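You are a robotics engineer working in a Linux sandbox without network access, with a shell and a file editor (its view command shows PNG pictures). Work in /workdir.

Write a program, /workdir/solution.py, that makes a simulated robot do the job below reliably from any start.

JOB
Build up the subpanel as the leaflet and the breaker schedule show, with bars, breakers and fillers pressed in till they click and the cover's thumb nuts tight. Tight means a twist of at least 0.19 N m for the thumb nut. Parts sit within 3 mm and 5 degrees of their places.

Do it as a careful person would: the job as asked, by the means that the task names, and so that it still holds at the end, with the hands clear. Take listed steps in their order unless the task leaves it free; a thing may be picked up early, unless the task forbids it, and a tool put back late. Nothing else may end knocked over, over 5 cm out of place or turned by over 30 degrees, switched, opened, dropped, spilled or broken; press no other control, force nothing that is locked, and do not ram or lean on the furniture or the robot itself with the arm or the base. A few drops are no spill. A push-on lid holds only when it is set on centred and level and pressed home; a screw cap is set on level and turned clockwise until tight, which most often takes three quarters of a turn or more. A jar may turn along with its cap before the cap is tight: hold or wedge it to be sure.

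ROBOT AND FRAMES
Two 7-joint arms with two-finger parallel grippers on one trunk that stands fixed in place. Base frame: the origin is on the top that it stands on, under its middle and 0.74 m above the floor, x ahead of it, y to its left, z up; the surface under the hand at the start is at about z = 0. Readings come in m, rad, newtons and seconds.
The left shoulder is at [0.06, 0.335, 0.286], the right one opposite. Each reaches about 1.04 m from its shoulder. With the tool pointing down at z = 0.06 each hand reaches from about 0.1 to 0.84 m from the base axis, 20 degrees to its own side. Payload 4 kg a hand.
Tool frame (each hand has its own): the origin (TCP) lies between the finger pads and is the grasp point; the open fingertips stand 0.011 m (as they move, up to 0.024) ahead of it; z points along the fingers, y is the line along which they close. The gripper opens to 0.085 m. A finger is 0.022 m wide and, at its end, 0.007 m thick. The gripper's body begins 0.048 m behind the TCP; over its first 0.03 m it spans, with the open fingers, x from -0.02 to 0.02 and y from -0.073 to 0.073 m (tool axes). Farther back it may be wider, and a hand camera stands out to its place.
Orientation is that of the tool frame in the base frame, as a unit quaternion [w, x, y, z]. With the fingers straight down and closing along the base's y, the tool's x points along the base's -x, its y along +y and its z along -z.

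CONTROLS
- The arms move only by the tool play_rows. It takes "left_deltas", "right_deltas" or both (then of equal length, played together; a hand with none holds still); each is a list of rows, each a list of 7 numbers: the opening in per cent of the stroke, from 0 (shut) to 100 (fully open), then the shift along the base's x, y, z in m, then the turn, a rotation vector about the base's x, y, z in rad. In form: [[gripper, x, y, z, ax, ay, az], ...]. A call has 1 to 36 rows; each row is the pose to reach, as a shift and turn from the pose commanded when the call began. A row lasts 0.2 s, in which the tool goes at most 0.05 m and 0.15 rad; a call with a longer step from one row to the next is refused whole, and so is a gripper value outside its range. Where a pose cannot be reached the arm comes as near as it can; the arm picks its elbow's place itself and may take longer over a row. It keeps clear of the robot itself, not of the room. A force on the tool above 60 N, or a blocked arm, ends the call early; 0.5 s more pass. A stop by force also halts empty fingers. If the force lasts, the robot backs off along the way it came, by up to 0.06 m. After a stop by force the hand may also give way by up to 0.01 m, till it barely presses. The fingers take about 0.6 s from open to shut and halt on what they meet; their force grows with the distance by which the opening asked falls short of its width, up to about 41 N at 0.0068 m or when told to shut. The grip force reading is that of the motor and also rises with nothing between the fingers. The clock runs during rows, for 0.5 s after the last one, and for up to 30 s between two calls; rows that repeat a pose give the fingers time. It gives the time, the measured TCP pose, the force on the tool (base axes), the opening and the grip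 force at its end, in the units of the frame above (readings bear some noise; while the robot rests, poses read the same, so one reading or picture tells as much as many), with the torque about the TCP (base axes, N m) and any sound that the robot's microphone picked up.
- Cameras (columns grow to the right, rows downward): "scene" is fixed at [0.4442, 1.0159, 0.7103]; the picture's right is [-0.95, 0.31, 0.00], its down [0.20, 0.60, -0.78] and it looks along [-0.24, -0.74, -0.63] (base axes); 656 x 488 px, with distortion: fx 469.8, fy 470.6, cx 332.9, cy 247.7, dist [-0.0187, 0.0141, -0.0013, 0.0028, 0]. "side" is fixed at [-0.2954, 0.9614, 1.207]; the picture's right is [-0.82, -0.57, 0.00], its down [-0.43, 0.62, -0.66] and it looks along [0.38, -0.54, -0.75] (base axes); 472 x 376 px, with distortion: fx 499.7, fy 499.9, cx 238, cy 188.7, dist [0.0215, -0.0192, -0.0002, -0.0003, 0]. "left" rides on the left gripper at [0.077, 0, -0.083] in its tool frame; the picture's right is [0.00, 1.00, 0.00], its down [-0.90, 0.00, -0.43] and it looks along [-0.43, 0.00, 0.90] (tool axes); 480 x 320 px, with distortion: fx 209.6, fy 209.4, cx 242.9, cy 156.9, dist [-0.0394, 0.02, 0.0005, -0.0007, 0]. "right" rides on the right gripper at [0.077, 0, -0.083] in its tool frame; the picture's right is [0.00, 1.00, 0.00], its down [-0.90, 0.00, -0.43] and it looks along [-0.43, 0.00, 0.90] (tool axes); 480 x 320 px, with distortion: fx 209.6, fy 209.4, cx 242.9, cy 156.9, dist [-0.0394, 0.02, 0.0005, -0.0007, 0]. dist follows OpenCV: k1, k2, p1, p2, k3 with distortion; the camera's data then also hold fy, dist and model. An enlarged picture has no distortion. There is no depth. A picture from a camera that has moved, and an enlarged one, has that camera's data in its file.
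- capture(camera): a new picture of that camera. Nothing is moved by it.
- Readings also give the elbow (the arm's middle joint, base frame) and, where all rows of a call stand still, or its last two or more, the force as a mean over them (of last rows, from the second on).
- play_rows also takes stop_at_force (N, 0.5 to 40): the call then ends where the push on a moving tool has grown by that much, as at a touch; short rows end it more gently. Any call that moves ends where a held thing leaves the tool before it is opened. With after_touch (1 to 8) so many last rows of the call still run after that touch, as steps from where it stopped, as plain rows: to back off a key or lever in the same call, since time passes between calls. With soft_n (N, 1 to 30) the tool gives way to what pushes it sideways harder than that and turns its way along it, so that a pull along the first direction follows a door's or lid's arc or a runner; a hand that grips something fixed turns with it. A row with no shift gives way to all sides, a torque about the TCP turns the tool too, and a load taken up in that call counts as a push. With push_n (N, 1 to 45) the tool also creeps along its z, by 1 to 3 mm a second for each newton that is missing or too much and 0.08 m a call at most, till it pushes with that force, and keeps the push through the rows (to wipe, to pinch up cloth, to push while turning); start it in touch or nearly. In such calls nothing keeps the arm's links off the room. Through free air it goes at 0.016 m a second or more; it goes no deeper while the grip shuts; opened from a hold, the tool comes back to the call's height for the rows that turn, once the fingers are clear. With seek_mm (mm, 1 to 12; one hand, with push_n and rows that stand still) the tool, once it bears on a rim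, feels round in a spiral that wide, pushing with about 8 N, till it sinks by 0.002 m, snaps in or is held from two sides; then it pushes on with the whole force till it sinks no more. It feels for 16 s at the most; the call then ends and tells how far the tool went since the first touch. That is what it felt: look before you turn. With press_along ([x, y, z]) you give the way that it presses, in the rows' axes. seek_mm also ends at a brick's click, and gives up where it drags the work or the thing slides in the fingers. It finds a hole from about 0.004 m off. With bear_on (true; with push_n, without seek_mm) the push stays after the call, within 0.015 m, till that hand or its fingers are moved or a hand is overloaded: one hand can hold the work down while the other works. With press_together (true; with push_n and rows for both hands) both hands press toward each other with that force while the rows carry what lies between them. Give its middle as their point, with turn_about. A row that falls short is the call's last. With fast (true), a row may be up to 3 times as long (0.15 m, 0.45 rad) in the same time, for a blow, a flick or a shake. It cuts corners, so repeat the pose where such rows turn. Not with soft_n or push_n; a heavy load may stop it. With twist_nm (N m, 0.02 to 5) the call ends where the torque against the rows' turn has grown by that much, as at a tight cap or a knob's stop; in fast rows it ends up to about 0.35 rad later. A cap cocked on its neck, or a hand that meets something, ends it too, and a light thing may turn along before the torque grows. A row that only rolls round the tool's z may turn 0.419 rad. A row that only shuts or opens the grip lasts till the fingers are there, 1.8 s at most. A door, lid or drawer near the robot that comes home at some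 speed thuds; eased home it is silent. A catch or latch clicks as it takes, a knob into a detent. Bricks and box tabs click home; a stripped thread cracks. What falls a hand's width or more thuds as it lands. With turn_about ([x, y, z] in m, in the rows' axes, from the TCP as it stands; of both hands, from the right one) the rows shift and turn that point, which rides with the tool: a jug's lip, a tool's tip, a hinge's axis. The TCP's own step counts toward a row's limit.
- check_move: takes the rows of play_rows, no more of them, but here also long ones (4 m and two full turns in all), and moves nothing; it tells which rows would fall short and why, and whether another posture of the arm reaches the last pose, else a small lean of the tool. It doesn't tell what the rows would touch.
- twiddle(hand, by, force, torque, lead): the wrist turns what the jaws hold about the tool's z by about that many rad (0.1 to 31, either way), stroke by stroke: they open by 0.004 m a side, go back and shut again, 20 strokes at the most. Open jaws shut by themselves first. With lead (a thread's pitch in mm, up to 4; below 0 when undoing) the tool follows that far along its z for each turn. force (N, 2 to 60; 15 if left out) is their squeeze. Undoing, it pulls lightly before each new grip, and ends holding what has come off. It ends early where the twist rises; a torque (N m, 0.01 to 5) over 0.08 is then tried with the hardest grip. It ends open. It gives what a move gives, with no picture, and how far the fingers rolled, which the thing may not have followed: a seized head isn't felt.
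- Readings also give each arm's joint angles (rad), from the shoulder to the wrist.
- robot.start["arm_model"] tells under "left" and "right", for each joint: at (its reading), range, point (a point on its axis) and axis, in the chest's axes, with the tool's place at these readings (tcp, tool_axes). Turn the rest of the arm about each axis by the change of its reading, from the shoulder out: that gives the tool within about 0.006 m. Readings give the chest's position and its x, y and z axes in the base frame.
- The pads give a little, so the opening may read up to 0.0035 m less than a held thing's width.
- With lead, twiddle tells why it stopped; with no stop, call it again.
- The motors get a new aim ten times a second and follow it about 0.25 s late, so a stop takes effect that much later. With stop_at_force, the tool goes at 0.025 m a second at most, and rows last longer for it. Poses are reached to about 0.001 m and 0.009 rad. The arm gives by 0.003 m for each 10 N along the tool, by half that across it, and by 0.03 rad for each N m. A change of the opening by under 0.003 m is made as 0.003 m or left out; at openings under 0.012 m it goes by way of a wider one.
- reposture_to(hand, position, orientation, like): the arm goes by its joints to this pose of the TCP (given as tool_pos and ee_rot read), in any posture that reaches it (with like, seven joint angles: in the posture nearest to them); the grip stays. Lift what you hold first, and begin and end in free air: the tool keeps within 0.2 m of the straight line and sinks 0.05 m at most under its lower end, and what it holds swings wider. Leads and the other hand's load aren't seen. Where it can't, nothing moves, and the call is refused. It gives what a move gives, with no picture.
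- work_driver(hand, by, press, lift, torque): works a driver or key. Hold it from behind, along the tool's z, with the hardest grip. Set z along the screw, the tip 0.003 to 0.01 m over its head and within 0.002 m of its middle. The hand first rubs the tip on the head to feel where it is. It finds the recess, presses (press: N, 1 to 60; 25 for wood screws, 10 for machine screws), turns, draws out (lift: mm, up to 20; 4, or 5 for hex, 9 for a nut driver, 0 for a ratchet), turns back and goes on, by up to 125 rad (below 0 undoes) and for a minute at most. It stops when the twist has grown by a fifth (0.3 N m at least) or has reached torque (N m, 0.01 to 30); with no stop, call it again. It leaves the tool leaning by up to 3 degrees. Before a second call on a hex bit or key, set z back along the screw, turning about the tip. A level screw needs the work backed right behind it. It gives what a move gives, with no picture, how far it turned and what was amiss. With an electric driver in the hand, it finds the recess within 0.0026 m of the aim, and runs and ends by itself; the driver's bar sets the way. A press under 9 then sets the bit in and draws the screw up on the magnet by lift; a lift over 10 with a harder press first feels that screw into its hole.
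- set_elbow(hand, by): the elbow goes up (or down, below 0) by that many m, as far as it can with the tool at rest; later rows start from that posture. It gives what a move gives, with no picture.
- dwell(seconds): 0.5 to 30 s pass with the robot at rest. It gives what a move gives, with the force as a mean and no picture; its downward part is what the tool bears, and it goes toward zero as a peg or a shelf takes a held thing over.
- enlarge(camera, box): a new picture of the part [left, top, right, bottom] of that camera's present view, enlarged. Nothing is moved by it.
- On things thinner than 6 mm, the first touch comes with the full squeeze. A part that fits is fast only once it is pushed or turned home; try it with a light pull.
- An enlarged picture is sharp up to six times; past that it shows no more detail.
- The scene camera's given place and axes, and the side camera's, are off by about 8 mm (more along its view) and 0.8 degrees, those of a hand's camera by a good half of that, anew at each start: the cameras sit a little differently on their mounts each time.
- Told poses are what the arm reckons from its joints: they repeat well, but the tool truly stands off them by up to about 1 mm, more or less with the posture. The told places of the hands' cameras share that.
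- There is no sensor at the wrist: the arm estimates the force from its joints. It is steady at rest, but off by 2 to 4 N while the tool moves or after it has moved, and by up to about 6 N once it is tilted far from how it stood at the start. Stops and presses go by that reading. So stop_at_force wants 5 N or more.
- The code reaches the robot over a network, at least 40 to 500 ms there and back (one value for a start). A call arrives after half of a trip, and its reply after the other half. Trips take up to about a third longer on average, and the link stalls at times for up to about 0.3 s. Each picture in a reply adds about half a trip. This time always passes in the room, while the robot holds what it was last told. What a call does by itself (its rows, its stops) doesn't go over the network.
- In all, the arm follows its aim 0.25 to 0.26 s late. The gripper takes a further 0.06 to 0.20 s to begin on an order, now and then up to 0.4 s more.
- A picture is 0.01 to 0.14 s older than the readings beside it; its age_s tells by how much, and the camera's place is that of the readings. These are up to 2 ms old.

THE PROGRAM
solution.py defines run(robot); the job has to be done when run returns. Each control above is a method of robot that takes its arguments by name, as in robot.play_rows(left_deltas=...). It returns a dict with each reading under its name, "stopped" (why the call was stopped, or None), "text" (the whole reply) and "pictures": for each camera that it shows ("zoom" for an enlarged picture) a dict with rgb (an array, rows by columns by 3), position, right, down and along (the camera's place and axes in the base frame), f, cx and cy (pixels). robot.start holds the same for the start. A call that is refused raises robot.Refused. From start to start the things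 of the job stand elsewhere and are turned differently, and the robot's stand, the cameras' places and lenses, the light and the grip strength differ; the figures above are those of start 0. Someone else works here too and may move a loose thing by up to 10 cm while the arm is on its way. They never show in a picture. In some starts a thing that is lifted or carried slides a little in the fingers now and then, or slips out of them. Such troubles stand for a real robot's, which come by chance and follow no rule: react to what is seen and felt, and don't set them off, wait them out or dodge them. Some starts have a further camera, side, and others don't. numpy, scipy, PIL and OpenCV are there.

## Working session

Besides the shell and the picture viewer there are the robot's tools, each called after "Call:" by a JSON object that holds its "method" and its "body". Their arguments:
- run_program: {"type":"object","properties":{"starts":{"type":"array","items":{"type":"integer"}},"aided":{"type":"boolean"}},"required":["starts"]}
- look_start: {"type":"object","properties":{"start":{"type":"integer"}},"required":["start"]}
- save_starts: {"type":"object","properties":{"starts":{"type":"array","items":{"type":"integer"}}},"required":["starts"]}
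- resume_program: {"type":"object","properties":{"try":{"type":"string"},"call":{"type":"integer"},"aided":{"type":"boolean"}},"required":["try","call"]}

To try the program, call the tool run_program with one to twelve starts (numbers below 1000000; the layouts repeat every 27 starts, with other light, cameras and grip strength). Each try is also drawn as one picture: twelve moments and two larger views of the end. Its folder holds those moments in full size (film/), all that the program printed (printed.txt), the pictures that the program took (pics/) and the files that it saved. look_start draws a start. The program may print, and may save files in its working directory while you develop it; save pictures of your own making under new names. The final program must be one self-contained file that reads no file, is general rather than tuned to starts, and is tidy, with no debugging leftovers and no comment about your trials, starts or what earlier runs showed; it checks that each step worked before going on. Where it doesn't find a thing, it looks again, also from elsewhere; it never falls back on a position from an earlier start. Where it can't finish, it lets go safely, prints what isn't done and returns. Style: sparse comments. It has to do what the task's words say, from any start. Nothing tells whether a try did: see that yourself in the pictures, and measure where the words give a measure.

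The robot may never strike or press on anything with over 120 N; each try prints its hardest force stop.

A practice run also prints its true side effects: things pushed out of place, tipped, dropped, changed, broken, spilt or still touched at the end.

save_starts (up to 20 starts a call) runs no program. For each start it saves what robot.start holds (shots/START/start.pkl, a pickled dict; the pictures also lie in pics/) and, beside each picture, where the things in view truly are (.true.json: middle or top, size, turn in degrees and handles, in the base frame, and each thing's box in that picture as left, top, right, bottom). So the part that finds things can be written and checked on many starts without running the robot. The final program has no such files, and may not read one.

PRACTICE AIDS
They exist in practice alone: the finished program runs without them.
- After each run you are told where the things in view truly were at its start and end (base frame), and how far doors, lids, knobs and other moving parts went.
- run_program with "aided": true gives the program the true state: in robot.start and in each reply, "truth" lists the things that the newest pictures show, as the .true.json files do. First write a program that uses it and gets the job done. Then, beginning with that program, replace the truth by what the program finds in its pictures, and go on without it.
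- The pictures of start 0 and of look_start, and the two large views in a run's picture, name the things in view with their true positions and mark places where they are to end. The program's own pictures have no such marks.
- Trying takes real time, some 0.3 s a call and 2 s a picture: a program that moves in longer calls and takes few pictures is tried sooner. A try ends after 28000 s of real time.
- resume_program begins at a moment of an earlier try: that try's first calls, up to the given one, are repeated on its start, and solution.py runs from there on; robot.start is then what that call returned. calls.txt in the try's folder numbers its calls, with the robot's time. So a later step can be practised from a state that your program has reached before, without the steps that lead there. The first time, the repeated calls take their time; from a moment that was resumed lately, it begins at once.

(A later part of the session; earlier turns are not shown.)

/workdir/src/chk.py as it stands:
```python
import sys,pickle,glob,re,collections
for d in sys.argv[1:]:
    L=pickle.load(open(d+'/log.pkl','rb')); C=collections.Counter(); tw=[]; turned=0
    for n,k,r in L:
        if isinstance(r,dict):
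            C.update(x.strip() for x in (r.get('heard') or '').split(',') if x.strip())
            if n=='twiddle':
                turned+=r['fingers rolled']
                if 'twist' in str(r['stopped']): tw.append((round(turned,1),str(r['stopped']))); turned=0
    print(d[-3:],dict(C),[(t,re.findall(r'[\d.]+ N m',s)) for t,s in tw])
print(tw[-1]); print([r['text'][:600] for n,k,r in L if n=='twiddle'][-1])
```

Call:
{"method": "run_program", "body": {"starts": [244,245,247,248,250,251,252,253,255,256,258,259]}}

```text
start 244: the program ran to its end; ended at 4129 s after 1591 calls; force stops 0; side effects: sub breaker8 on the floor; picture: runs/041_start244/film.png
truly, at the start (base frame, m): cable entry middle [0.214, 0.184, 0.017], turned -180.0 degrees; cable entry middle [0.172, 0.271, 0.017], turned 20.0 degrees; subpanel cover middle [0.406, 0.214, 0.016], turned 178.0 degrees; double breaker middle [0.144, -0.221, 0.025], turned 124.0 degrees; single breaker middle [0.094, -0.436, 0.012], turned 99.0 degrees; single breaker middle [0.292, -0.347, 0.012], turned 70.0 degrees; single breaker middle [0.254, -0.511, 0.012], turned 25.0 degrees; single breaker middle [0.514, -0.383, 0.012], turned -126.0 degrees; double breaker middle [0.452, -0.291, 0.036], turned -90.0 degrees; single breaker middle [0.566, -0.488, 0.012], turned 89.0 degrees; single breaker middle [0.496, -0.033, 0.012], turned 151.0 degrees; neutral bar middle [0.106, 0.067, 0.007], turned 54.0 degrees; ground bar middle [0.105, -0.06, 0.007], turned -149.0 degrees; filler plate middle [0.385, -0.41, 0.012], turned 3.0 degrees; thumb nut middle [0.489, -0.186, 0.008], turned -28.0 degrees; filler plate middle [0.412, -0.474, 0.012], turned -72.0 degrees
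truly, at the end (base frame, m): cable entry middle [0.424, -0.03, 0.044], turned 90.0 degrees; cable entry middle [0.424, -0.13, 0.044], turned -90.0 degrees; subpanel cover middle [0.406, 0.214, 0.016], turned 178.0 degrees; double breaker middle [0.359, -0.029, 0.051], turned -90.0 degrees; single breaker middle [0.359, -0.067, 0.051], turned -90.0 degrees; single breaker middle [0.359, -0.093, 0.051], turned -90.0 degrees; single breaker middle [0.359, -0.118, 0.051], turned -90.0 degrees; single breaker middle [0.281, -0.042, 0.051], turned -90.0 degrees; double breaker middle [0.281, -0.08, 0.051], turned 90.0 degrees; single breaker middle [0.281, -0.118, 0.051], turned -90.0 degrees; single breaker middle [0.207, 0.386, -0.728], turned -175.0 degrees; neutral bar middle [0.32, 0.018, 0.015], turned -90.0 degrees; ground bar middle [0.32, -0.178, 0.015], turned -90.0 degrees; filler plate middle [0.385, -0.41, 0.012], turned 3.0 degrees; thumb nut middle [0.489, -0.186, 0.008], turned -28.0 degrees; filler plate middle [0.412, -0.474, 0.012], turned -72.0 degrees
Trouble with the 15 A breaker: the 15 A breaker slipped out of the fingers
Trouble with the 20 A breaker: the 20 A breaker slipped out of the fingers
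Trouble with the 20 A breaker: no 20 A breaker is seen
Trouble with the 20 A breaker: no 20 A breaker is seen
Trouble with the 20 A breaker: no 20 A breaker is seen
Trouble with the 20 A breaker: no 20 A breaker is seen
Trouble with the 20 A breaker: the 20 A breaker is not where it was
Trouble with the 20 A breaker: the fingers missed the 20 A breaker
Trouble with the 20 A breaker: there is no way to take the 20 A breaker
Trouble with the 20 A breaker: no 20 A breaker is seen
Trouble with the 20 A breaker: no 20 A breaker is seen
Trouble with the 20 A breaker: no 20 A breaker is seen
Not done: 20 A breaker, cover, filler, filler, thumb nut, thumb nut

start 245: the program ran to its end; ended at 2391 s after 862 calls; force stops 0; side effects: none; picture: runs/041_start245/film.png
truly, at the start (base frame, m): cable entry middle [0.283, 0.05, 0.017], turned -165.0 degrees; cable entry middle [0.079, -0.161, 0.017], turned -77.0 degrees; subpanel cover middle [0.386, -0.112, 0.016], turned -180.0 degrees; double breaker middle [0.365, -0.858, 0.025], turned 150.0 degrees; single breaker middle [0.415, -0.632, 0.012], turned 68.0 degrees; single breaker middle [0.488, -0.309, 0.012], turned 41.0 degrees; single breaker middle [0.533, -0.809, 0.012], turned 139.0 degrees; single breaker middle [0.231, -0.753, 0.012], turned -96.0 degrees; double breaker middle [0.543, -0.668, 0.025], turned -109.0 degrees; single breaker middle [0.484, -0.495, 0.012], turned -1.0 degrees; single breaker middle [0.077, -0.536, 0.012], turned 66.0 degrees; neutral bar middle [0.178, 0.038, 0.007], turned 125.0 degrees; ground bar middle [0.155, -0.324, 0.007], turned 6.0 degrees; filler plate middle [0.306, -0.617, 0.012], turned -118.0 degrees; thumb nut middle [0.514, -0.588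, 0.008], turned 132.0 degrees; filler plate middle [0.118, -0.83, 0.012], turned -145.0 degrees
truly, at the end (base frame, m): cable entry middle [0.424, -0.43, 0.044], turned 90.0 degrees; cable entry middle [0.424, -0.33, 0.044], turned 90.0 degrees; subpanel cover middle [0.32, -0.38, 0.077], turned -90.0 degrees; double breaker middle [0.359, -0.329, 0.051], turned -90.0 degrees; single breaker middle [0.359, -0.367, 0.051], turned -90.0 degrees; single breaker middle [0.359, -0.393, 0.051], turned -90.0 degrees; single breaker middle [0.359, -0.418, 0.051], turned -90.0 degrees; single breaker middle [0.281, -0.443, 0.051], turned -90.0 degrees; double breaker middle [0.281, -0.38, 0.051], turned -90.0 degrees; single breaker middle [0.281, -0.418, 0.051], turned -90.0 degrees; single breaker middle [0.281, -0.342, 0.051], turned 90.0 degrees; neutral bar middle [0.32, -0.282, 0.015], turned -90.0 degrees; ground bar middle [0.32, -0.478, 0.015], turned -90.0 degrees; filler plate middle [0.358, -0.443, 0.07], turned 90.0 degrees; thumb nut middle [0.32, -0.259, 0.071], turned 158.0 degrees; filler plate middle [0.281, -0.316, 0.07], turned 90.0 degrees
The subpanel is built up.

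start 247: the program ran to its end; ended at 2071 s after 885 calls; force stops 0; side effects: none; picture: runs/041_start247/film.png
truly, at the start (base frame, m): cable entry middle [0.074, -0.116, 0.017], turned -57.0 degrees; cable entry middle [0.161, -0.264, 0.017], turned 75.0 degrees; subpanel cover middle [0.371, -0.223, 0.016], turned -93.0 degrees; double breaker middle [0.323, -0.71, 0.025], turned -74.0 degrees; single breaker middle [0.065, -0.894, 0.012], turned 93.0 degrees; single breaker middle [0.212, -0.86, 0.012], turned -5.0 degrees; single breaker middle [0.602, -0.877, 0.012], turned 62.0 degrees; single breaker middle [0.046, -0.671, 0.012], turned -19.0 degrees; double breaker middle [0.486, -0.804, 0.036], turned -98.0 degrees; single breaker middle [0.41, -0.919, 0.012], turned -35.0 degrees; single breaker middle [0.478, -0.549, 0.012], turned 158.0 degrees; neutral bar middle [0.151, -0.478, 0.007], turned -9.0 degrees; ground bar middle [0.163, -0.652, 0.007], turned -9.0 degrees; filler plate middle [0.472, -0.651, 0.012], turned 131.0 degrees; thumb nut middle [0.383, -0.808, 0.008], turned 5.0 degrees; filler plate middle [0.31, -0.798, 0.012], turned 178.0 degrees
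truly, at the end (base frame, m): cable entry middle [0.423, -0.58, 0.044], turned 90.0 degrees; cable entry middle [0.424, -0.48, 0.044], turned -90.0 degrees; subpanel cover middle [0.32, -0.529, 0.077], turned -90.0 degrees; double breaker middle [0.359, -0.479, 0.051], turned -90.0 degrees; single breaker middle [0.281, -0.568, 0.051], turned -90.0 degrees; single breaker middle [0.281, -0.593, 0.051], turned -90.0 degrees; single breaker middle [0.359, -0.568, 0.051], turned -90.0 degrees; single breaker middle [0.281, -0.492, 0.051], turned -90.0 degrees; double breaker middle [0.281, -0.53, 0.051], turned 90.0 degrees; single breaker middle [0.359, -0.517, 0.051], turned -90.0 degrees; single breaker middle [0.359, -0.543, 0.051], turned -90.0 degrees; neutral bar middle [0.32, -0.432, 0.015], turned 90.0 degrees; filler plate middle [0.359, -0.593, 0.07], turned -90.0 degrees; thumb nut middle [0.32, -0.409, 0.071], turned -177.0 degrees; filler plate middle [0.281, -0.466, 0.07], turned 90.0 degrees; thumb nut middle [0.32, -0.651, 0.071], turned -95.0 degrees
Trouble with the ground bar: the ground bar slipped out of the fingers
Trouble with the 15 A breaker: the 15 A breaker slipped out of the fingers
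Trouble with the 10 A breaker: the 10 A breaker slipped out of the fingers
Trouble with the filler: the filler slipped out of the fingers
The subpanel is built up.

start 248: the program ran to its end; ended at 2170 s after 958 calls; force stops 0; side effects: none; picture: runs/041_start248/film.png
truly, at the start (base frame, m): cable entry middle [0.165, -0.282, 0.017], turned -172.0 degrees; cable entry middle [0.152, -0.235, 0.017], turned 152.0 degrees; subpanel cover middle [0.372, -0.126, 0.016], turned -180.0 degrees; double breaker middle [0.113, -0.829, 0.025], turned 27.0 degrees; single breaker middle [0.137, -0.631, 0.012], turned -81.0 degrees; single breaker middle [0.16, -0.504, 0.012], turned -166.0 degrees; single breaker middle [0.378, -0.732, 0.012], turned 87.0 degrees; single breaker middle [0.27, -0.62, 0.012], turned 64.0 degrees; double breaker middle [0.029, -0.549, 0.025], turned -26.0 degrees; single breaker middle [0.427, -0.639, 0.012], turned 76.0 degrees; single breaker middle [0.495, -0.583, 0.012], turned 126.0 degrees; neutral bar middle [0.073, -0.085, 0.007], turned 177.0 degrees; ground bar middle [0.454, -0.823, 0.007], turned 121.0 degrees; filler plate middle [0.478, -0.416, 0.012], turned 85.0 degrees; thumb nut middle [0.181, -0.418, 0.008], turned -21.0 degrees; filler plate middle [0.362, -0.818, 0.012], turned -148.0 degrees
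truly, at the end (base frame, m): cable entry middle [0.424, -0.33, 0.044], turned 90.0 degrees; cable entry middle [0.424, -0.43, 0.044], turned -90.0 degrees; subpanel cover middle [0.32, -0.38, 0.077], turned -90.0 degrees; double breaker middle [0.359, -0.329, 0.051], turned -90.0 degrees; single breaker middle [0.281, -0.418, 0.051], turned -90.0 degrees; single breaker middle [0.359, -0.393, 0.051], turned -90.0 degrees; single breaker middle [0.359, -0.418, 0.051], turned -90.0 degrees; single breaker middle [0.281, -0.443, 0.051], turned 90.0 degrees; double breaker middle [0.281, -0.38, 0.051], turned -90.0 degrees; single breaker middle [0.359, -0.367, 0.051], turned -90.0 degrees; single breaker middle [0.281, -0.342, 0.051], turned 90.0 degrees; neutral bar middle [0.32, -0.282, 0.015], turned -90.0 degrees; ground bar middle [0.32, -0.478, 0.015], turned -90.0 degrees; filler plate middle [0.359, -0.443, 0.07], turned -90.0 degrees; thumb nut middle [0.32, -0.259, 0.071], turned -86.0 degrees; filler plate middle [0.281, -0.316, 0.07], turned 90.0 degrees
Trouble with the 60 A breaker: the 60 A breaker slipped out of the fingers
Trouble with the 20 A breaker: the 20 A breaker slipped out of the fingers
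Trouble with the 10 A breaker: the 10 A breaker slipped out of the fingers
Trouble with the thumb nut: the fingers missed the thumb nut
Trouble with the thumb nut: the fingers missed the thumb nut
Trouble with the thumb nut: the fingers missed the thumb nut
The subpanel is built up.

start 250: the program ran to its end; ended at 2495 s after 972 calls; force stops 0; side effects: none; picture: runs/041_start250/film.png
truly, at the start (base frame, m): cable entry middle [0.233, 0.578, 0.017], turned -21.0 degrees; cable entry middle [0.206, 0.314, 0.017], turned -136.0 degrees; subpanel cover middle [0.402, 0.406, 0.016], turned 178.0 degrees; double breaker middle [0.331, -0.208, 0.025], turned 89.0 degrees; single breaker middle [0.113, -0.108, 0.012], turned 54.0 degrees; single breaker middle [0.463, -0.367, 0.012], turned 119.0 degrees; single breaker middle [0.32, -0.089, 0.012], turned -118.0 degrees; single breaker middle [0.477, 0.077, 0.012], turned -35.0 degrees; double breaker middle [0.442, -0.18, 0.025], turned -31.0 degrees; single breaker middle [0.327, -0.324, 0.012], turned -112.0 degrees; single breaker middle [0.483, -0.074, 0.012], turned 134.0 degrees; neutral bar middle [0.056, 0.199, 0.007], turned -103.0 degrees; ground bar middle [0.153, 0.152, 0.007], turned 19.0 degrees; filler plate middle [0.245, -0.206, 0.012], turned 126.0 degrees; thumb nut middle [0.086, -0.251, 0.008], turned 22.0 degrees; filler plate middle [0.55, -0.218, 0.012], turned -127.0 degrees
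truly, at the end (base frame, m): cable entry middle [0.424, 0.07, 0.044], turned 90.0 degrees; cable entry middle [0.424, 0.17, 0.044], turned 90.0 degrees; subpanel cover middle [0.32, 0.121, 0.077], turned -91.0 degrees; double breaker middle [0.359, 0.171, 0.051], turned -90.0 degrees; single breaker middle [0.359, 0.133, 0.051], turned -90.0 degrees; single breaker middle [0.281, 0.057, 0.051], turned 90.0 degrees; single breaker middle [0.359, 0.082, 0.051], turned -90.0 degrees; single breaker middle [0.281, 0.158, 0.051], turned -89.0 degrees; double breaker middle [0.281, 0.12, 0.051], turned -90.0 degrees; single breaker middle [0.281, 0.082, 0.051], turned -90.0 degrees; single breaker middle [0.359, 0.107, 0.051], turned -90.0 degrees; neutral bar middle [0.32, 0.218, 0.015], turned -90.0 degrees; ground bar middle [0.32, 0.022, 0.015], turned -90.0 degrees; filler plate middle [0.358, 0.057, 0.07], turned -90.0 degrees; thumb nut middle [0.32, 0.241, 0.071], turned 121.0 degrees; filler plate middle [0.281, 0.184, 0.07], turned 90.0 degrees
Trouble with the neutral bar: the neutral bar slipped out of the fingers
Trouble with the 60 A breaker: the 60 A breaker slipped out of the fingers
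Trouble with the 60 A breaker: the 60 A breaker slipped out of the fingers
Trouble with the 30 A breaker: the 30 A breaker is not where it was
Trouble with the 30 A breaker: the 30 A breaker slipped out of the fingers
Trouble with the 30 A breaker: the 30 A breaker slipped out of the fingers
Trouble with the thumb nut: the thumb nut slipped out of the fingers
Trouble with the thumb nut: the thumb nut slipped out of the fingers
The subpanel is built up.

start 251: the program ran to its end; ended at 2157 s after 949 calls; force stops 0; side effects: none; picture: runs/041_start251/film.png
truly, at the start (base frame, m): cable entry middle [0.18, -0.208, 0.017], turned 63.0 degrees; cable entry middle [0.243, -0.016, 0.017], turned 115.0 degrees; subpanel cover middle [0.399, 0.056, 0.016], turned 94.0 degrees; double breaker middle [0.276, -0.722, 0.025], turned 168.0 degrees; single breaker middle [0.501, -0.294, 0.012], turned -163.0 degrees; single breaker middle [0.308, -0.461, 0.012], turned 118.0 degrees; single breaker middle [0.132, -0.583, 0.012], turned 76.0 degrees; single breaker middle [0.299, -0.591, 0.012], turned 23.0 degrees; double breaker middle [0.096, -0.467, 0.025], turned -164.0 degrees; single breaker middle [0.494, -0.635, 0.012], turned 176.0 degrees; single breaker middle [0.454, -0.498, 0.012], turned 59.0 degrees; neutral bar middle [0.075, -0.091, 0.007], turned 91.0 degrees; ground bar middle [0.217, -0.568, 0.007], turned 2.0 degrees; filler plate middle [0.421, -0.75, 0.012], turned 28.0 degrees; thumb nut middle [0.122, -0.278, 0.008], turned -100.0 degrees; filler plate middle [0.408, -0.657, 0.012], turned 168.0 degrees
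truly, at the end (base frame, m): cable entry middle [0.424, -0.23, 0.044], turned -90.0 degrees; cable entry middle [0.424, -0.33, 0.044], turned -90.0 degrees; subpanel cover middle [0.32, -0.281, 0.077], turned -90.0 degrees; double breaker middle [0.359, -0.229, 0.051], turned -90.0 degrees; single breaker middle [0.359, -0.267, 0.051], turned -90.0 degrees; single breaker middle [0.359, -0.293, 0.051], turned -90.0 degrees; single breaker middle [0.359, -0.318, 0.051], turned -90.0 degrees; single breaker middle [0.281, -0.344, 0.051], turned 90.0 degrees; double breaker middle [0.281, -0.28, 0.051], turned 90.0 degrees; single breaker middle [0.281, -0.318, 0.051], turned -90.0 degrees; single breaker middle [0.281, -0.242, 0.051], turned 90.0 degrees; neutral bar middle [0.32, -0.182, 0.015], turned 90.0 degrees; ground bar middle [0.32, -0.378, 0.015], turned -90.0 degrees; filler plate middle [0.281, -0.217, 0.07], turned -90.0 degrees; thumb nut middle [0.32, -0.159, 0.071], turned -161.0 degrees; filler plate middle [0.358, -0.344, 0.07], turned -90.0 degrees
Trouble with the 30 A breaker: the 30 A breaker does not go into its seat
Trouble with the 30 A breaker: the 30 A breaker does not go into its seat
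Trouble with the cover: the cover is not where it was
The subpanel is built up.

start 252: the program ran to its end; ended at 2225 s after 937 calls; force stops 0; side effects: none; picture: runs/041_start252/film.png
truly, at the start (base frame, m): cable entry middle [0.084, 0.034, 0.017], turned -65.0 degrees; cable entry middle [0.248, 0.056, 0.017], turned 13.0 degrees; subpanel cover middle [0.422, 0.012, 0.016], turned -95.0 degrees; double breaker middle [0.563, -0.71, 0.025], turned 134.0 degrees; single breaker middle [0.12, -0.22, 0.012], turned 102.0 degrees; single breaker middle [0.108, -0.543, 0.012], turned -4.0 degrees; single breaker middle [0.306, -0.559, 0.012], turned -7.0 degrees; single breaker middle [0.386, -0.452, 0.012], turned 93.0 degrees; double breaker middle [0.502, -0.331, 0.025], turned 132.0 degrees; single breaker middle [0.434, -0.588, 0.012], turned -25.0 degrees; single breaker middle [0.16, -0.415, 0.012], turned -148.0 degrees; neutral bar middle [0.197, -0.066, 0.007], turned -44.0 degrees; ground bar middle [0.228, -0.576, 0.007], turned -176.0 degrees; filler plate middle [0.114, -0.703, 0.012], turned -69.0 degrees; thumb nut middle [0.264, -0.462, 0.008], turned -153.0 degrees; filler plate middle [0.257, -0.724, 0.012], turned 125.0 degrees
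truly, at the end (base frame, m): cable entry middle [0.424, -0.33, 0.044], turned 90.0 degrees; cable entry middle [0.424, -0.23, 0.044], turned 90.0 degrees; subpanel cover middle [0.319, -0.28, 0.077], turned -90.0 degrees; double breaker middle [0.359, -0.229, 0.051], turned -90.0 degrees; single breaker middle [0.359, -0.267, 0.051], turned 90.0 degrees; single breaker middle [0.281, -0.344, 0.051], turned 90.0 degrees; single breaker middle [0.359, -0.318, 0.051], turned 90.0 degrees; single breaker middle [0.359, -0.293, 0.051], turned -90.0 degrees; double breaker middle [0.281, -0.28, 0.051], turned 90.0 degrees; single breaker middle [0.281, -0.318, 0.051], turned -90.0 degrees; single breaker middle [0.281, -0.242, 0.051], turned 90.0 degrees; neutral bar middle [0.32, -0.182, 0.015], turned -90.0 degrees; ground bar middle [0.32, -0.378, 0.015], turned -90.0 degrees; filler plate middle [0.28, -0.216, 0.07], turned 90.0 degrees; thumb nut middle [0.32, -0.159, 0.071], turned -131.0 degrees; filler plate middle [0.358, -0.343, 0.07], turned -90.0 degrees
Trouble with the 15 A breaker: the 15 A breaker slipped out of the fingers
Trouble with the 15 A breaker: the 15 A breaker slipped out of the fingers
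Trouble with the 10 A breaker: the 10 A breaker slipped out of the fingers
Trouble with the 10 A breaker: the 10 A breaker slipped out of the fingers
Trouble with the 30 A breaker: the fingers missed the 30 A breaker
The subpanel is built up.

start 253: the program ran to its end; ended at 2389 s after 970 calls; force stops 0; side effects: none; picture: runs/041_start253/film.png
truly, at the start (base frame, m): cable entry middle [0.141, -0.073, 0.017], turned -23.0 degrees; cable entry middle [0.095, -0.247, 0.017], turned -8.0 degrees; subpanel cover middle [0.297, -0.234, 0.016], turned -175.0 degrees; double breaker middle [0.39, -0.626, 0.025], turned 162.0 degrees; single breaker middle [0.035, -0.721, 0.012], turned -27.0 degrees; single breaker middle [0.36, -0.508, 0.012], turned 47.0 degrees; single breaker middle [0.163, -0.952, 0.012], turned 96.0 degrees; single breaker middle [-0.012, -0.843, 0.012], turned -124.0 degrees; double breaker middle [0.276, -0.914, 0.025], turned -120.0 degrees; single breaker middle [0.027, -0.985, 0.012], turned 176.0 degrees; single breaker middle [0.382, -0.778, 0.012], turned 91.0 degrees; neutral bar middle [0.07, -0.491, 0.007], turned -172.0 degrees; ground bar middle [0.259, -0.807, 0.007], turned 115.0 degrees; filler plate middle [0.317, -1.006, 0.012], turned 79.0 degrees; thumb nut middle [0.042, -0.603, 0.008], turned 83.0 degrees; filler plate middle [0.213, -0.714, 0.012], turned -113.0 degrees
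truly, at the end (base frame, m): cable entry middle [0.324, -0.58, 0.044], turned 90.0 degrees; cable entry middle [0.324, -0.48, 0.044], turned -90.0 degrees; subpanel cover middle [0.22, -0.529, 0.077], turned -91.0 degrees; double breaker middle [0.259, -0.479, 0.051], turned -90.0 degrees; single breaker middle [0.259, -0.517, 0.051], turned -90.0 degrees; single breaker middle [0.259, -0.543, 0.051], turned -90.0 degrees; single breaker middle [0.259, -0.568, 0.051], turned 90.0 degrees; single breaker middle [0.181, -0.593, 0.051], turned 90.0 degrees; double breaker middle [0.181, -0.53, 0.051], turned -90.0 degrees; single breaker middle [0.181, -0.568, 0.051], turned 90.0 degrees; single breaker middle [0.181, -0.492, 0.051], turned -90.0 degrees; neutral bar middle [0.22, -0.432, 0.015], turned -90.0 degrees; ground bar middle [0.22, -0.628, 0.015], turned -90.0 degrees; filler plate middle [0.181, -0.466, 0.07], turned -90.0 degrees; thumb nut middle [0.22, -0.409, 0.071], turned 50.0 degrees; filler plate middle [0.258, -0.593, 0.07], turned -90.0 degrees
Trouble with the ground bar: the fingers missed the ground bar
The subpanel is built up.

start 255: the program ran to its end; ended at 1962 s after 795 calls; force stops 0; side effects: none; picture: runs/041_start255/film.png
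truly, at the start (base frame, m): cable entry middle [0.228, -0.054, 0.017], turned 34.0 degrees; cable entry middle [0.165, -0.149, 0.017], turned 115.0 degrees; subpanel cover middle [0.42, -0.048, 0.016], turned 87.0 degrees; double breaker middle [0.157, -0.638, 0.025], turned -67.0 degrees; single breaker middle [0.484, -0.492, 0.012], turned 79.0 degrees; single breaker middle [0.502, -0.257, 0.012], turned -35.0 degrees; single breaker middle [0.329, -0.751, 0.012], turned -34.0 degrees; single breaker middle [0.076, -0.831, 0.012], turned -28.0 degrees; double breaker middle [0.487, -0.612, 0.025], turned -43.0 degrees; single breaker middle [0.469, -0.855, 0.012], turned 165.0 degrees; single breaker middle [0.479, -0.367, 0.012], turned 124.0 degrees; neutral bar middle [0.143, -0.261, 0.007], turned 165.0 degrees; ground bar middle [0.301, -0.595, 0.007], turned 21.0 degrees; filler plate middle [0.129, -0.464, 0.012], turned -145.0 degrees; thumb nut middle [0.349, -0.859, 0.008], turned -155.0 degrees; filler plate middle [0.233, -0.812, 0.012], turned 159.0 degrees
truly, at the end (base frame, m): cable entry middle [0.423, -0.43, 0.044], turned -91.0 degrees; cable entry middle [0.423, -0.33, 0.044], turned -90.0 degrees; subpanel cover middle [0.319, -0.381, 0.077], turned -90.0 degrees; double breaker middle [0.359, -0.329, 0.051], turned -90.0 degrees; single breaker middle [0.359, -0.367, 0.051], turned -90.0 degrees; single breaker middle [0.281, -0.342, 0.051], turned 90.0 degrees; single breaker middle [0.359, -0.418, 0.051], turned -90.0 degrees; single breaker middle [0.281, -0.443, 0.051], turned -90.0 degrees; double breaker middle [0.281, -0.38, 0.051], turned -90.0 degrees; single breaker middle [0.281, -0.418, 0.051], turned -90.0 degrees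; single breaker middle [0.359, -0.393, 0.051], turned -90.0 degrees; ground bar middle [0.32, -0.478, 0.015], turned -90.0 degrees; filler plate middle [0.358, -0.444, 0.07], turned 90.0 degrees; thumb nut middle [0.32, -0.501, 0.071], turned -9.0 degrees; filler plate middle [0.28, -0.317, 0.07], turned -90.0 degrees; thumb nut middle [0.32, -0.259, 0.071], turned -152.0 degrees
Trouble with the 15 A breaker: the 15 A breaker slipped out of the fingers
Trouble with the cover: the cover slipped out of the fingers
The subpanel is built up.

start 256: the program ran to its end; ended at 1869 s after 752 calls; force stops 0; side effects: none; picture: runs/041_start256/film.png
truly, at the start (base frame, m): cable entry middle [0.387, 0.309, 0.017], turned 39.0 degrees; cable entry middle [0.475, 0.215, 0.017], turned -169.0 degrees; subpanel cover middle [0.391, 0.468, 0.016], turned 172.0 degrees; double breaker middle [0.463, -0.073, 0.025], turned 112.0 degrees; single breaker middle [0.372, -0.292, 0.012], turned 88.0 degrees; single breaker middle [0.179, -0.169, 0.012], turned -155.0 degrees; single breaker middle [0.26, -0.127, 0.012], turned -174.0 degrees; single breaker middle [0.367, -0.187, 0.012], turned 2.0 degrees; double breaker middle [0.457, -0.378, 0.025], turned 72.0 degrees; single breaker middle [0.58, -0.245, 0.012], turned 33.0 degrees; single breaker middle [0.351, -0.052, 0.012], turned -169.0 degrees; neutral bar middle [0.192, 0.293, 0.007], turned 150.0 degrees; ground bar middle [0.116, 0.073, 0.007], turned 166.0 degrees; filler plate middle [0.281, -0.29, 0.012], turned 71.0 degrees; thumb nut middle [0.449, -0.257, 0.008], turned 133.0 degrees; filler plate middle [0.19, -0.341, 0.012], turned 146.0 degrees
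truly, at the end (base frame, m): cable entry middle [0.424, 0.07, 0.044], turned -89.0 degrees; cable entry middle [0.424, 0.17, 0.044], turned 90.0 degrees; subpanel cover middle [0.319, 0.121, 0.077], turned -90.0 degrees; double breaker middle [0.359, 0.171, 0.051], turned -90.0 degrees; single breaker middle [0.359, 0.133, 0.051], turned -90.0 degrees; single breaker middle [0.281, 0.056, 0.051], turned 90.0 degrees; single breaker middle [0.359, 0.082, 0.051], turned -90.0 degrees; single breaker middle [0.281, 0.158, 0.051], turned 90.0 degrees; double breaker middle [0.281, 0.12, 0.051], turned -90.0 degrees; single breaker middle [0.281, 0.082, 0.051], turned -90.0 degrees; single breaker middle [0.359, 0.107, 0.051], turned -90.0 degrees; neutral bar middle [0.32, 0.218, 0.015], turned -90.0 degrees; ground bar middle [0.32, 0.022, 0.015], turned -90.0 degrees; filler plate middle [0.359, 0.057, 0.07], turned -90.0 degrees; thumb nut middle [0.32, -0.001, 0.071], turned -172.0 degrees; filler plate middle [0.28, 0.184, 0.07], turned -90.0 degrees
Trouble with the neutral bar: the fingers missed the neutral bar
Trouble with the 20 A breaker: the 20 A breaker slipped out of the fingers
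The subpanel is built up.

start 258: the program ran to its end; ended at 1996 s after 833 calls; force stops 0; side effects: none; picture: runs/041_start258/film.png
truly, at the start (base frame, m): cable entry middle [0.232, 0.058, 0.017], turned -142.0 degrees; cable entry middle [0.077, 0.047, 0.017], turned -3.0 degrees; subpanel cover middle [0.43, 0.02, 0.016], turned 93.0 degrees; double breaker middle [0.489, -0.363, 0.025], turned 94.0 degrees; single breaker middle [0.123, -0.431, 0.012], turned -9.0 degrees; single breaker middle [0.527, -0.637, 0.012], turned 22.0 degrees; single breaker middle [0.299, -0.599, 0.012], turned 64.0 degrees; single breaker middle [0.098, -0.573, 0.012], turned -32.0 degrees; double breaker middle [0.406, -0.576, 0.025], turned -175.0 degrees; single breaker middle [0.467, -0.478, 0.012], turned 49.0 degrees; single breaker middle [0.303, -0.475, 0.012], turned -21.0 degrees; neutral bar middle [0.131, -0.043, 0.007], turned -61.0 degrees; ground bar middle [0.147, -0.179, 0.007], turned 156.0 degrees; filler plate middle [0.125, -0.75, 0.012], turned 66.0 degrees; thumb nut middle [0.13, -0.274, 0.008], turned 56.0 degrees; filler plate middle [0.394, -0.669, 0.012], turned 144.0 degrees
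truly, at the end (base frame, m): cable entry middle [0.424, -0.23, 0.044], turned -90.0 degrees; cable entry middle [0.424, -0.33, 0.044], turned 89.0 degrees; subpanel cover middle [0.32, -0.28, 0.077], turned -90.0 degrees; double breaker middle [0.359, -0.229, 0.051], turned 90.0 degrees; single breaker middle [0.281, -0.318, 0.051], turned -90.0 degrees; single breaker middle [0.281, -0.344, 0.051], turned 90.0 degrees; single breaker middle [0.359, -0.318, 0.051], turned -90.0 degrees; single breaker middle [0.281, -0.242, 0.051], turned 90.0 degrees; double breaker middle [0.281, -0.28, 0.051], turned 90.0 degrees; single breaker middle [0.359, -0.267, 0.051], turned -90.0 degrees; single breaker middle [0.359, -0.293, 0.051], turned 90.0 degrees; ground bar middle [0.32, -0.378, 0.015], turned -90.0 degrees; filler plate middle [0.281, -0.216, 0.07], turned -90.0 degrees; thumb nut middle [0.32, -0.159, 0.071], turned -7.0 degrees; filler plate middle [0.359, -0.343, 0.07], turned -91.0 degrees; thumb nut middle [0.32, -0.401, 0.071], turned -92.0 degrees
Trouble with the 60 A breaker: the 60 A breaker slipped out of the fingers
Trouble with the 60 A breaker: the 60 A breaker slipped out of the fingers
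Trouble with the 15 A breaker: the 15 A breaker slipped out of the fingers
Trouble with the thumb nut: the thumb nut slipped out of the fingers
The subpanel is built up.

start 259: the program ran to its end; ended at 3240 s after 1186 calls; force stops 0; side effects: none; picture: runs/041_start259/film.png
truly, at the start (base frame, m): cable entry middle [0.185, -0.189, 0.017], turned -108.0 degrees; cable entry middle [0.153, -0.354, 0.017], turned -25.0 degrees; subpanel cover middle [0.403, -0.305, 0.016], turned 84.0 degrees; double breaker middle [0.539, -0.916, 0.025], turned -43.0 degrees; single breaker middle [0.498, -0.784, 0.012], turned -86.0 degrees; single breaker middle [0.041, -0.913, 0.012], turned -151.0 degrees; single breaker middle [0.022, -0.799, 0.012], turned 79.0 degrees; single breaker middle [0.219, -0.844, 0.012], turned 119.0 degrees; double breaker middle [0.421, -1.011, 0.025], turned 74.0 degrees; single breaker middle [0.337, -0.792, 0.012], turned -58.0 degrees; single breaker middle [0.213, -0.765, 0.012], turned -74.0 degrees; neutral bar middle [0.11, -0.466, 0.007], turned -81.0 degrees; ground bar middle [0.114, -0.582, 0.007], turned -174.0 degrees; filler plate middle [0.293, -0.911, 0.012], turned 34.0 degrees; thumb nut middle [0.241, -1.024, 0.008], turned 40.0 degrees; filler plate middle [0.449, -0.918, 0.012], turned 168.0 degrees
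truly, at the end (base frame, m): cable entry middle [0.424, -0.63, 0.044], turned 90.0 degrees; subpanel cover middle [0.32, -0.579, 0.077], turned -90.0 degrees; double breaker middle [0.359, -0.529, 0.051], turned -90.0 degrees; single breaker middle [0.281, -0.618, 0.051], turned 90.0 degrees; single breaker middle [0.359, -0.593, 0.051], turned -90.0 degrees; single breaker middle [0.359, -0.618, 0.051], turned -90.0 degrees; single breaker middle [0.281, -0.644, 0.051], turned 90.0 degrees; double breaker middle [0.281, -0.58, 0.051], turned -90.0 degrees; single breaker middle [0.359, -0.567, 0.051], turned -91.0 degrees; single breaker middle [0.281, -0.542, 0.051], turned -90.0 degrees; neutral bar middle [0.32, -0.482, 0.015], turned -90.0 degrees; ground bar middle [0.32, -0.678, 0.015], turned 90.0 degrees; filler plate middle [0.359, -0.643, 0.07], turned -91.0 degrees; thumb nut middle [0.32, -0.459, 0.071], turned 3.0 degrees; filler plate middle [0.282, -0.516, 0.07], turned 90.0 degrees; thumb nut middle [0.32, -0.701, 0.071], turned -86.0 degrees
Trouble with the cable entry: there is no way to take the cable entry
Trouble with the cable entry: the cable entry is not where it was
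Trouble with the cable entry: the cable entry is not where it was
Trouble with the 30 A breaker: the fingers missed the 30 A breaker
The subpanel is built up.
```

```bash
cd /workdir && python3 src/chk.py runs/041_* ; cat tr.sh g.sh; ./tr.sh 041_start244 "20 A breaker slipped" 40 30
```

```text
244 {'snap': 9, 'thud': 4} []
245 {'snap': 12} [(38.9, []), (37.9, [])]
247 {'snap': 12} [(38.3, []), (38.3, [])]
248 {'snap': 12} [(38.4, []), (38.3, [])]
250 {'snap': 12, 'thud': 1} [(38.3, []), (38.3, [])]
251 {'snap': 12} [(37.9, []), (38.3, [])]
252 {'snap': 12, 'thud': 1} [(37.9, []), (37.9, [])]
253 {'snap': 12} [(34.9, []), (37.9, [])]
255 {'snap': 13, 'thud': 1, 'pop': 1} [(38.3, []), (37.9, [])]
256 {'snap': 12, 'thud': 1} [(37.9, []), (38.8, [])]
258 {'snap': 12, 'thud': 1} [(38.3, []), (38.3, [])]
259 {'snap': 12} [(37.9, []), (37.9, [])]
(37.9, 'the twist at the wrist rose to the torque asked for')
time_s: 3233.7
left_tool_pos: [0.1182, 0.6554, 0.3002]
left_ee_rot: [0.0, 0.26, 0.966, 0.002]
left_wrist_force: [-1.4, -1.9, 0.4]
left_mean force: [-1.48, -1.96, 0.4]
left_ft_torque: [0.36, -0.39, 0.02]
left_grip_width: 0.0141
left_gripper_force: 0.1
left_joint angles: [-1.311, 0.07, 0.094, 1.812, -0.007, 1.258, -1.21]
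left_elbow: [0.0619, 0.36, 0.706]
right_tool_pos: [0.3206, -0.7016, 0.0927]
right_ee_rot: [-0.003, 0.988, -0.157, 0.002]
right_wrist_force: [-1.2, -0.4, -0.2]
right_mean force: [-1.24, -0.3, -0.16]
right_ft_torque: [0.2, -0.09, -0.06]
right_grip_width: 0.0363
right_gripper_force
#!/bin/bash
# tr.sh run pattern before after
grep -v "chec . can_follow\|enla . \|park<travel" /workdir/runs/$1/trace.txt | grep -m${5:-1} -B$3 -A$4 "$2" | sed "s/; the commanded pose.*//; s/{'head pan, tilt': [^]]*]//; s/{'stopped': .stopped in//; s/the force on the tool changed by as much as was asked/TOUCH/; s/  */ /g" | cut -c1-190
#!/bin/bash
grep -E "choose|PRINT|stock|sight |fallen|STEP|RESULT|inspect |lower F" /workdir/runs/$1/trace.txt | grep -v " enla " | sed -n "${2:-1,60}p" | sed 's/  */ /g; s/array(//; s/Trouble with the [^:]*://' | cut -c1-${3:-170}
361 805s play l feel<pick<bring p[ 484.2 -119.7 68. ] F[-4. 1. -1.] w49.2 }
362 807s play l set_grip<close<pick p[ 484.6 -119.9 68.2] F[-4. 2. -1.] w40.0 }
363 809s play l rise<pick<bring p[ 485. -119.4 167.8] F[-2. 3. -1.] w40.0 }
364 810s play l travel<reach<lower p[358.1 -67.2 169.2] F[-3. 2. -1.] w40.0 }
 load moved [ 0.9 -0.9 0.2 -0. 0.2 -0.1] True 
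 box moved [ 0. -0.1 0.2 -0. 0. -0. ] support 0.72
368 813s play l lower<seat<bring p[359. -68.3 168.3] F[-2. 2. -0.] w40.0 }
369 817s play l feel<lower<seat p[358.5 -66.4 90.4] F[-2. 0. -1.] w40.0 }
370 818s play l feel<lower<seat p[358.5 -66.9 84.5] F[ 0. 2. -0.] w40.0 }
371 821s play l press<press_home<lower p[359.1 -67. 82.8] F[-7. 14. 34.] w40.0 , 'heard': 'snap'}
 lower True gap -1.1
372 822s play l set_grip<let_go<seat p[358.9 -66.9 82.7] F[-3. 1. -1.] w46.4 }
373 824s play l rise<seat<bring p[357.9 -66.8 164.4] F[-2. 2. -0.] w46.4 }
 STATE 6 at call 373
 STEP 6 20 A breaker
374 827s play l travel<view_from<look p[333.2 -80.3 307.8] F[-2. 1. -2.] w46.4 }
375 829s play l set_grip<view_from<look p[333. -80.2 307.6] F[-2. 1. -2.] w85.3 }
 choose ('20 A breaker', array([ 0.5 , -0.03, 0.01]), 'set down', 'right')
378 842s play r travel<reach<pick p[493.6 -31.5 120.5] F[ 1. -2. -2.] w85.3 }
 sight 20 A breaker [-0.2 0.3 -0.2 0. -0. -0.3] score 1.54 
381 845s play r pick<bring<install p[491.9 -29.8 90.3] F[ 1. -0. -1.] w85.3 }
382 848s play r feel<pick<bring p[492.6 -31.1 19.9] F[ 1. -0. 1.] w85.3 }
383 850s play r set_grip<close<pick p[492.9 -31.2 20.4] F[ 1. -0. 1.] w76.0 }
384 852s play r rise<pick<bring p[492.9 -31.3 120.3] F[ 0. -2. -2.] w76.0 }
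385 854s play r travel<reach<set_down p[142.8 -23.7 120.3] F[ 2. 0. -0.] w76.0 }
 load moved [-0.1 -0.2 0.7 -0. -0.5 -0. ] True 
388 856s play r set_down<bring<install p[143.5 -23.7 91. ] F[ 0. -1. -2.] w76.0 }
389 860s play r feel<set_down<bring p[144.2 -23.8 24.3] F[ 1. -2. -2.] w76.0 }
390 861s play r feel<set_down<bring p[144.1 -23.9 21. ] F[ 1. -2. 0.] w76.0 }
391 862s play r set_grip<let_go<set_down p[144.2 -23.8 21. ] F[ 1. -2. -0.] w82.0 }
392 864s play r rise<set_down<bring p[144.1 -23.9 120.1] F[ 1. -3. -4.] w82.0 }
 choose ('20 A breaker', array([ 0.15, -0.02, 0.01]), 'set down', 'right')
393 870s play r travel<reach<pick p[145.3 -23.5 121.7] F[ 2. -2. -0.] w85.3 }
 sight 20 A breaker [ 0.5 -0.6 -1.4 -0. -0.2 0.1] score 1.68 
396 872s play r pick<bring<install p[145.6 -25. 89.7] F[ 0. -1. -2.] w85.3 }
397 875s play r feel<pick<bring p[145.7 -24.7 19.6] F[-1. -1. 0.] w85.3 }
398 876s play r set_grip<close<pick p[145.9 -24.6 20.1] F[-1. -1. 3.] w76.0 }
399 878s play r rise<pick<bring p[146. -24.9 119.5] F[ 1. 0. -3.] w76.0 }
400 882s play r travel<reach<set_down p[167.3 91.7 127.5] F[ 0. -0. -1.] w0.0 row 14 (right hand): the held thing left the tool
401 884s play r set_grip<let_go<travel p[166.9 91.9 127.7] F[ 0. -0. -1.] w82.4 , 'heard': 'thud'}
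 PRINT Trouble with the 20 A breaker: the 20 A breaker slipped out of the fingers
402 889s play r travel<view_from<look p[192.3 -7.6 327.3] F[ 0. 0. -2.] w82.4 }
403 890s play r set_grip<view_from<look p[192.3 -7.6 327.6] F[ 0. -0. -2.] w85.3 }
405 896s play r travel<view_from<look p[193.1 -10. 326. ] F[ 1. -1. -1.] w85.3 }
 stock missing {'20 A breaker': 1} []
407 904s play r travel<view_from<look p[174.2 -25.6 327.1] F[ 2. -1. 1.] w85.3 }
409 910s play r travel<view_from<look p[200. 13.8 327.5] F[ 1. -1. -1.] w85.3 }
 stock missing {'20 A breaker': 1} []
412 924s play r untwist<travel<park p[ 116.9 -655.3 300. ] F[ 2. -1. -1.] w85.3 }
413 928s repo r reposture<untwist<travel p[ 117. -655.1 300. ] F[ 1. -2. -1.] w85.3 }
414 929s play r untwist<travel<park p[ 117.9 -655.2 299.8] F[ 0. -2. -1.] w85.3 }
415 934s play l travel<view_from<search_on p[331.8 -80.9 307.5] F[-1. 3. -2.] w85.3 }
417 943s play l travel<search<search_on p[400.5 18.6 220.3] F[-0. 2. -1.] w85.3 }
419 947s play l travel<search<search_on p[415.2 -30.5 228.5] F[-3. 0. -1.] w85.3 }
421 951s play l travel<search<search_on p[358.5 -3.2 210.4] F[-1. 1. -0.] w85.3 }
423 954s play l travel<search<search_on p[ 426.4 -104.9 215.5] F[-1. 2. 3.] w85.3 }
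425 957s play l travel<search<search_on p[456.4 87.2 259.8] F[-2. 2. 0.] w85.3 }
 fallen 20 A breaker 16s not found
427 975s play l travel<view_from<search_on p[397.2 182.7 285.7] F[-2. 2. -1.] w85.3 }
429 984s play l travel<search<search_on p[355.6 265.9 208.7] F[-1. 2. -1.] w85.3 }
430 987s play l travel<search<search_on p[320.7 276. 188.6] F[-1. 2. -0.] w85.3 }
432 990s play l travel<search<search_on p[390.4 168.4 183.2] F[-2. 2. -1.] w85.3 }
434 994s play l travel<search<search_on p[268.6 192.4 208.4] F[-1. 3. -1.] w85.3 }
436 999s play l travel<search<search_on p[317.7 118.7 194.5] F[-3. 3. 0.] w85.3 }
438 1002s play l travel<search<search_on p[366.1 260.2 183.9] F[-1. 3. -0.] w85.3 }
 fallen 20 A breaker 11s not found
441 1022s play r travel<search<<lambda> p[246. -40.5 162.3] F[ 1. -2. 0.] w85.3 }
443 1024s play r travel<search<<lambda> p[179.2 98.8 172.2] F[-0. -1. -0.] w85.3 }
445 1030s play r travel<search<<lambda> p[173.8 13.5 193.6] F[-0. -1. -0.] w85.3 }
447 1034s play r travel<search<<lambda> p[247.6 86.2 223. ] F[ 1. -1. -1.] w85.3 }
449 1037s play r travel<search<<lambda> p[159.8 -85. 231.5] F[ 2. -1. -1.] w85.3 }
```

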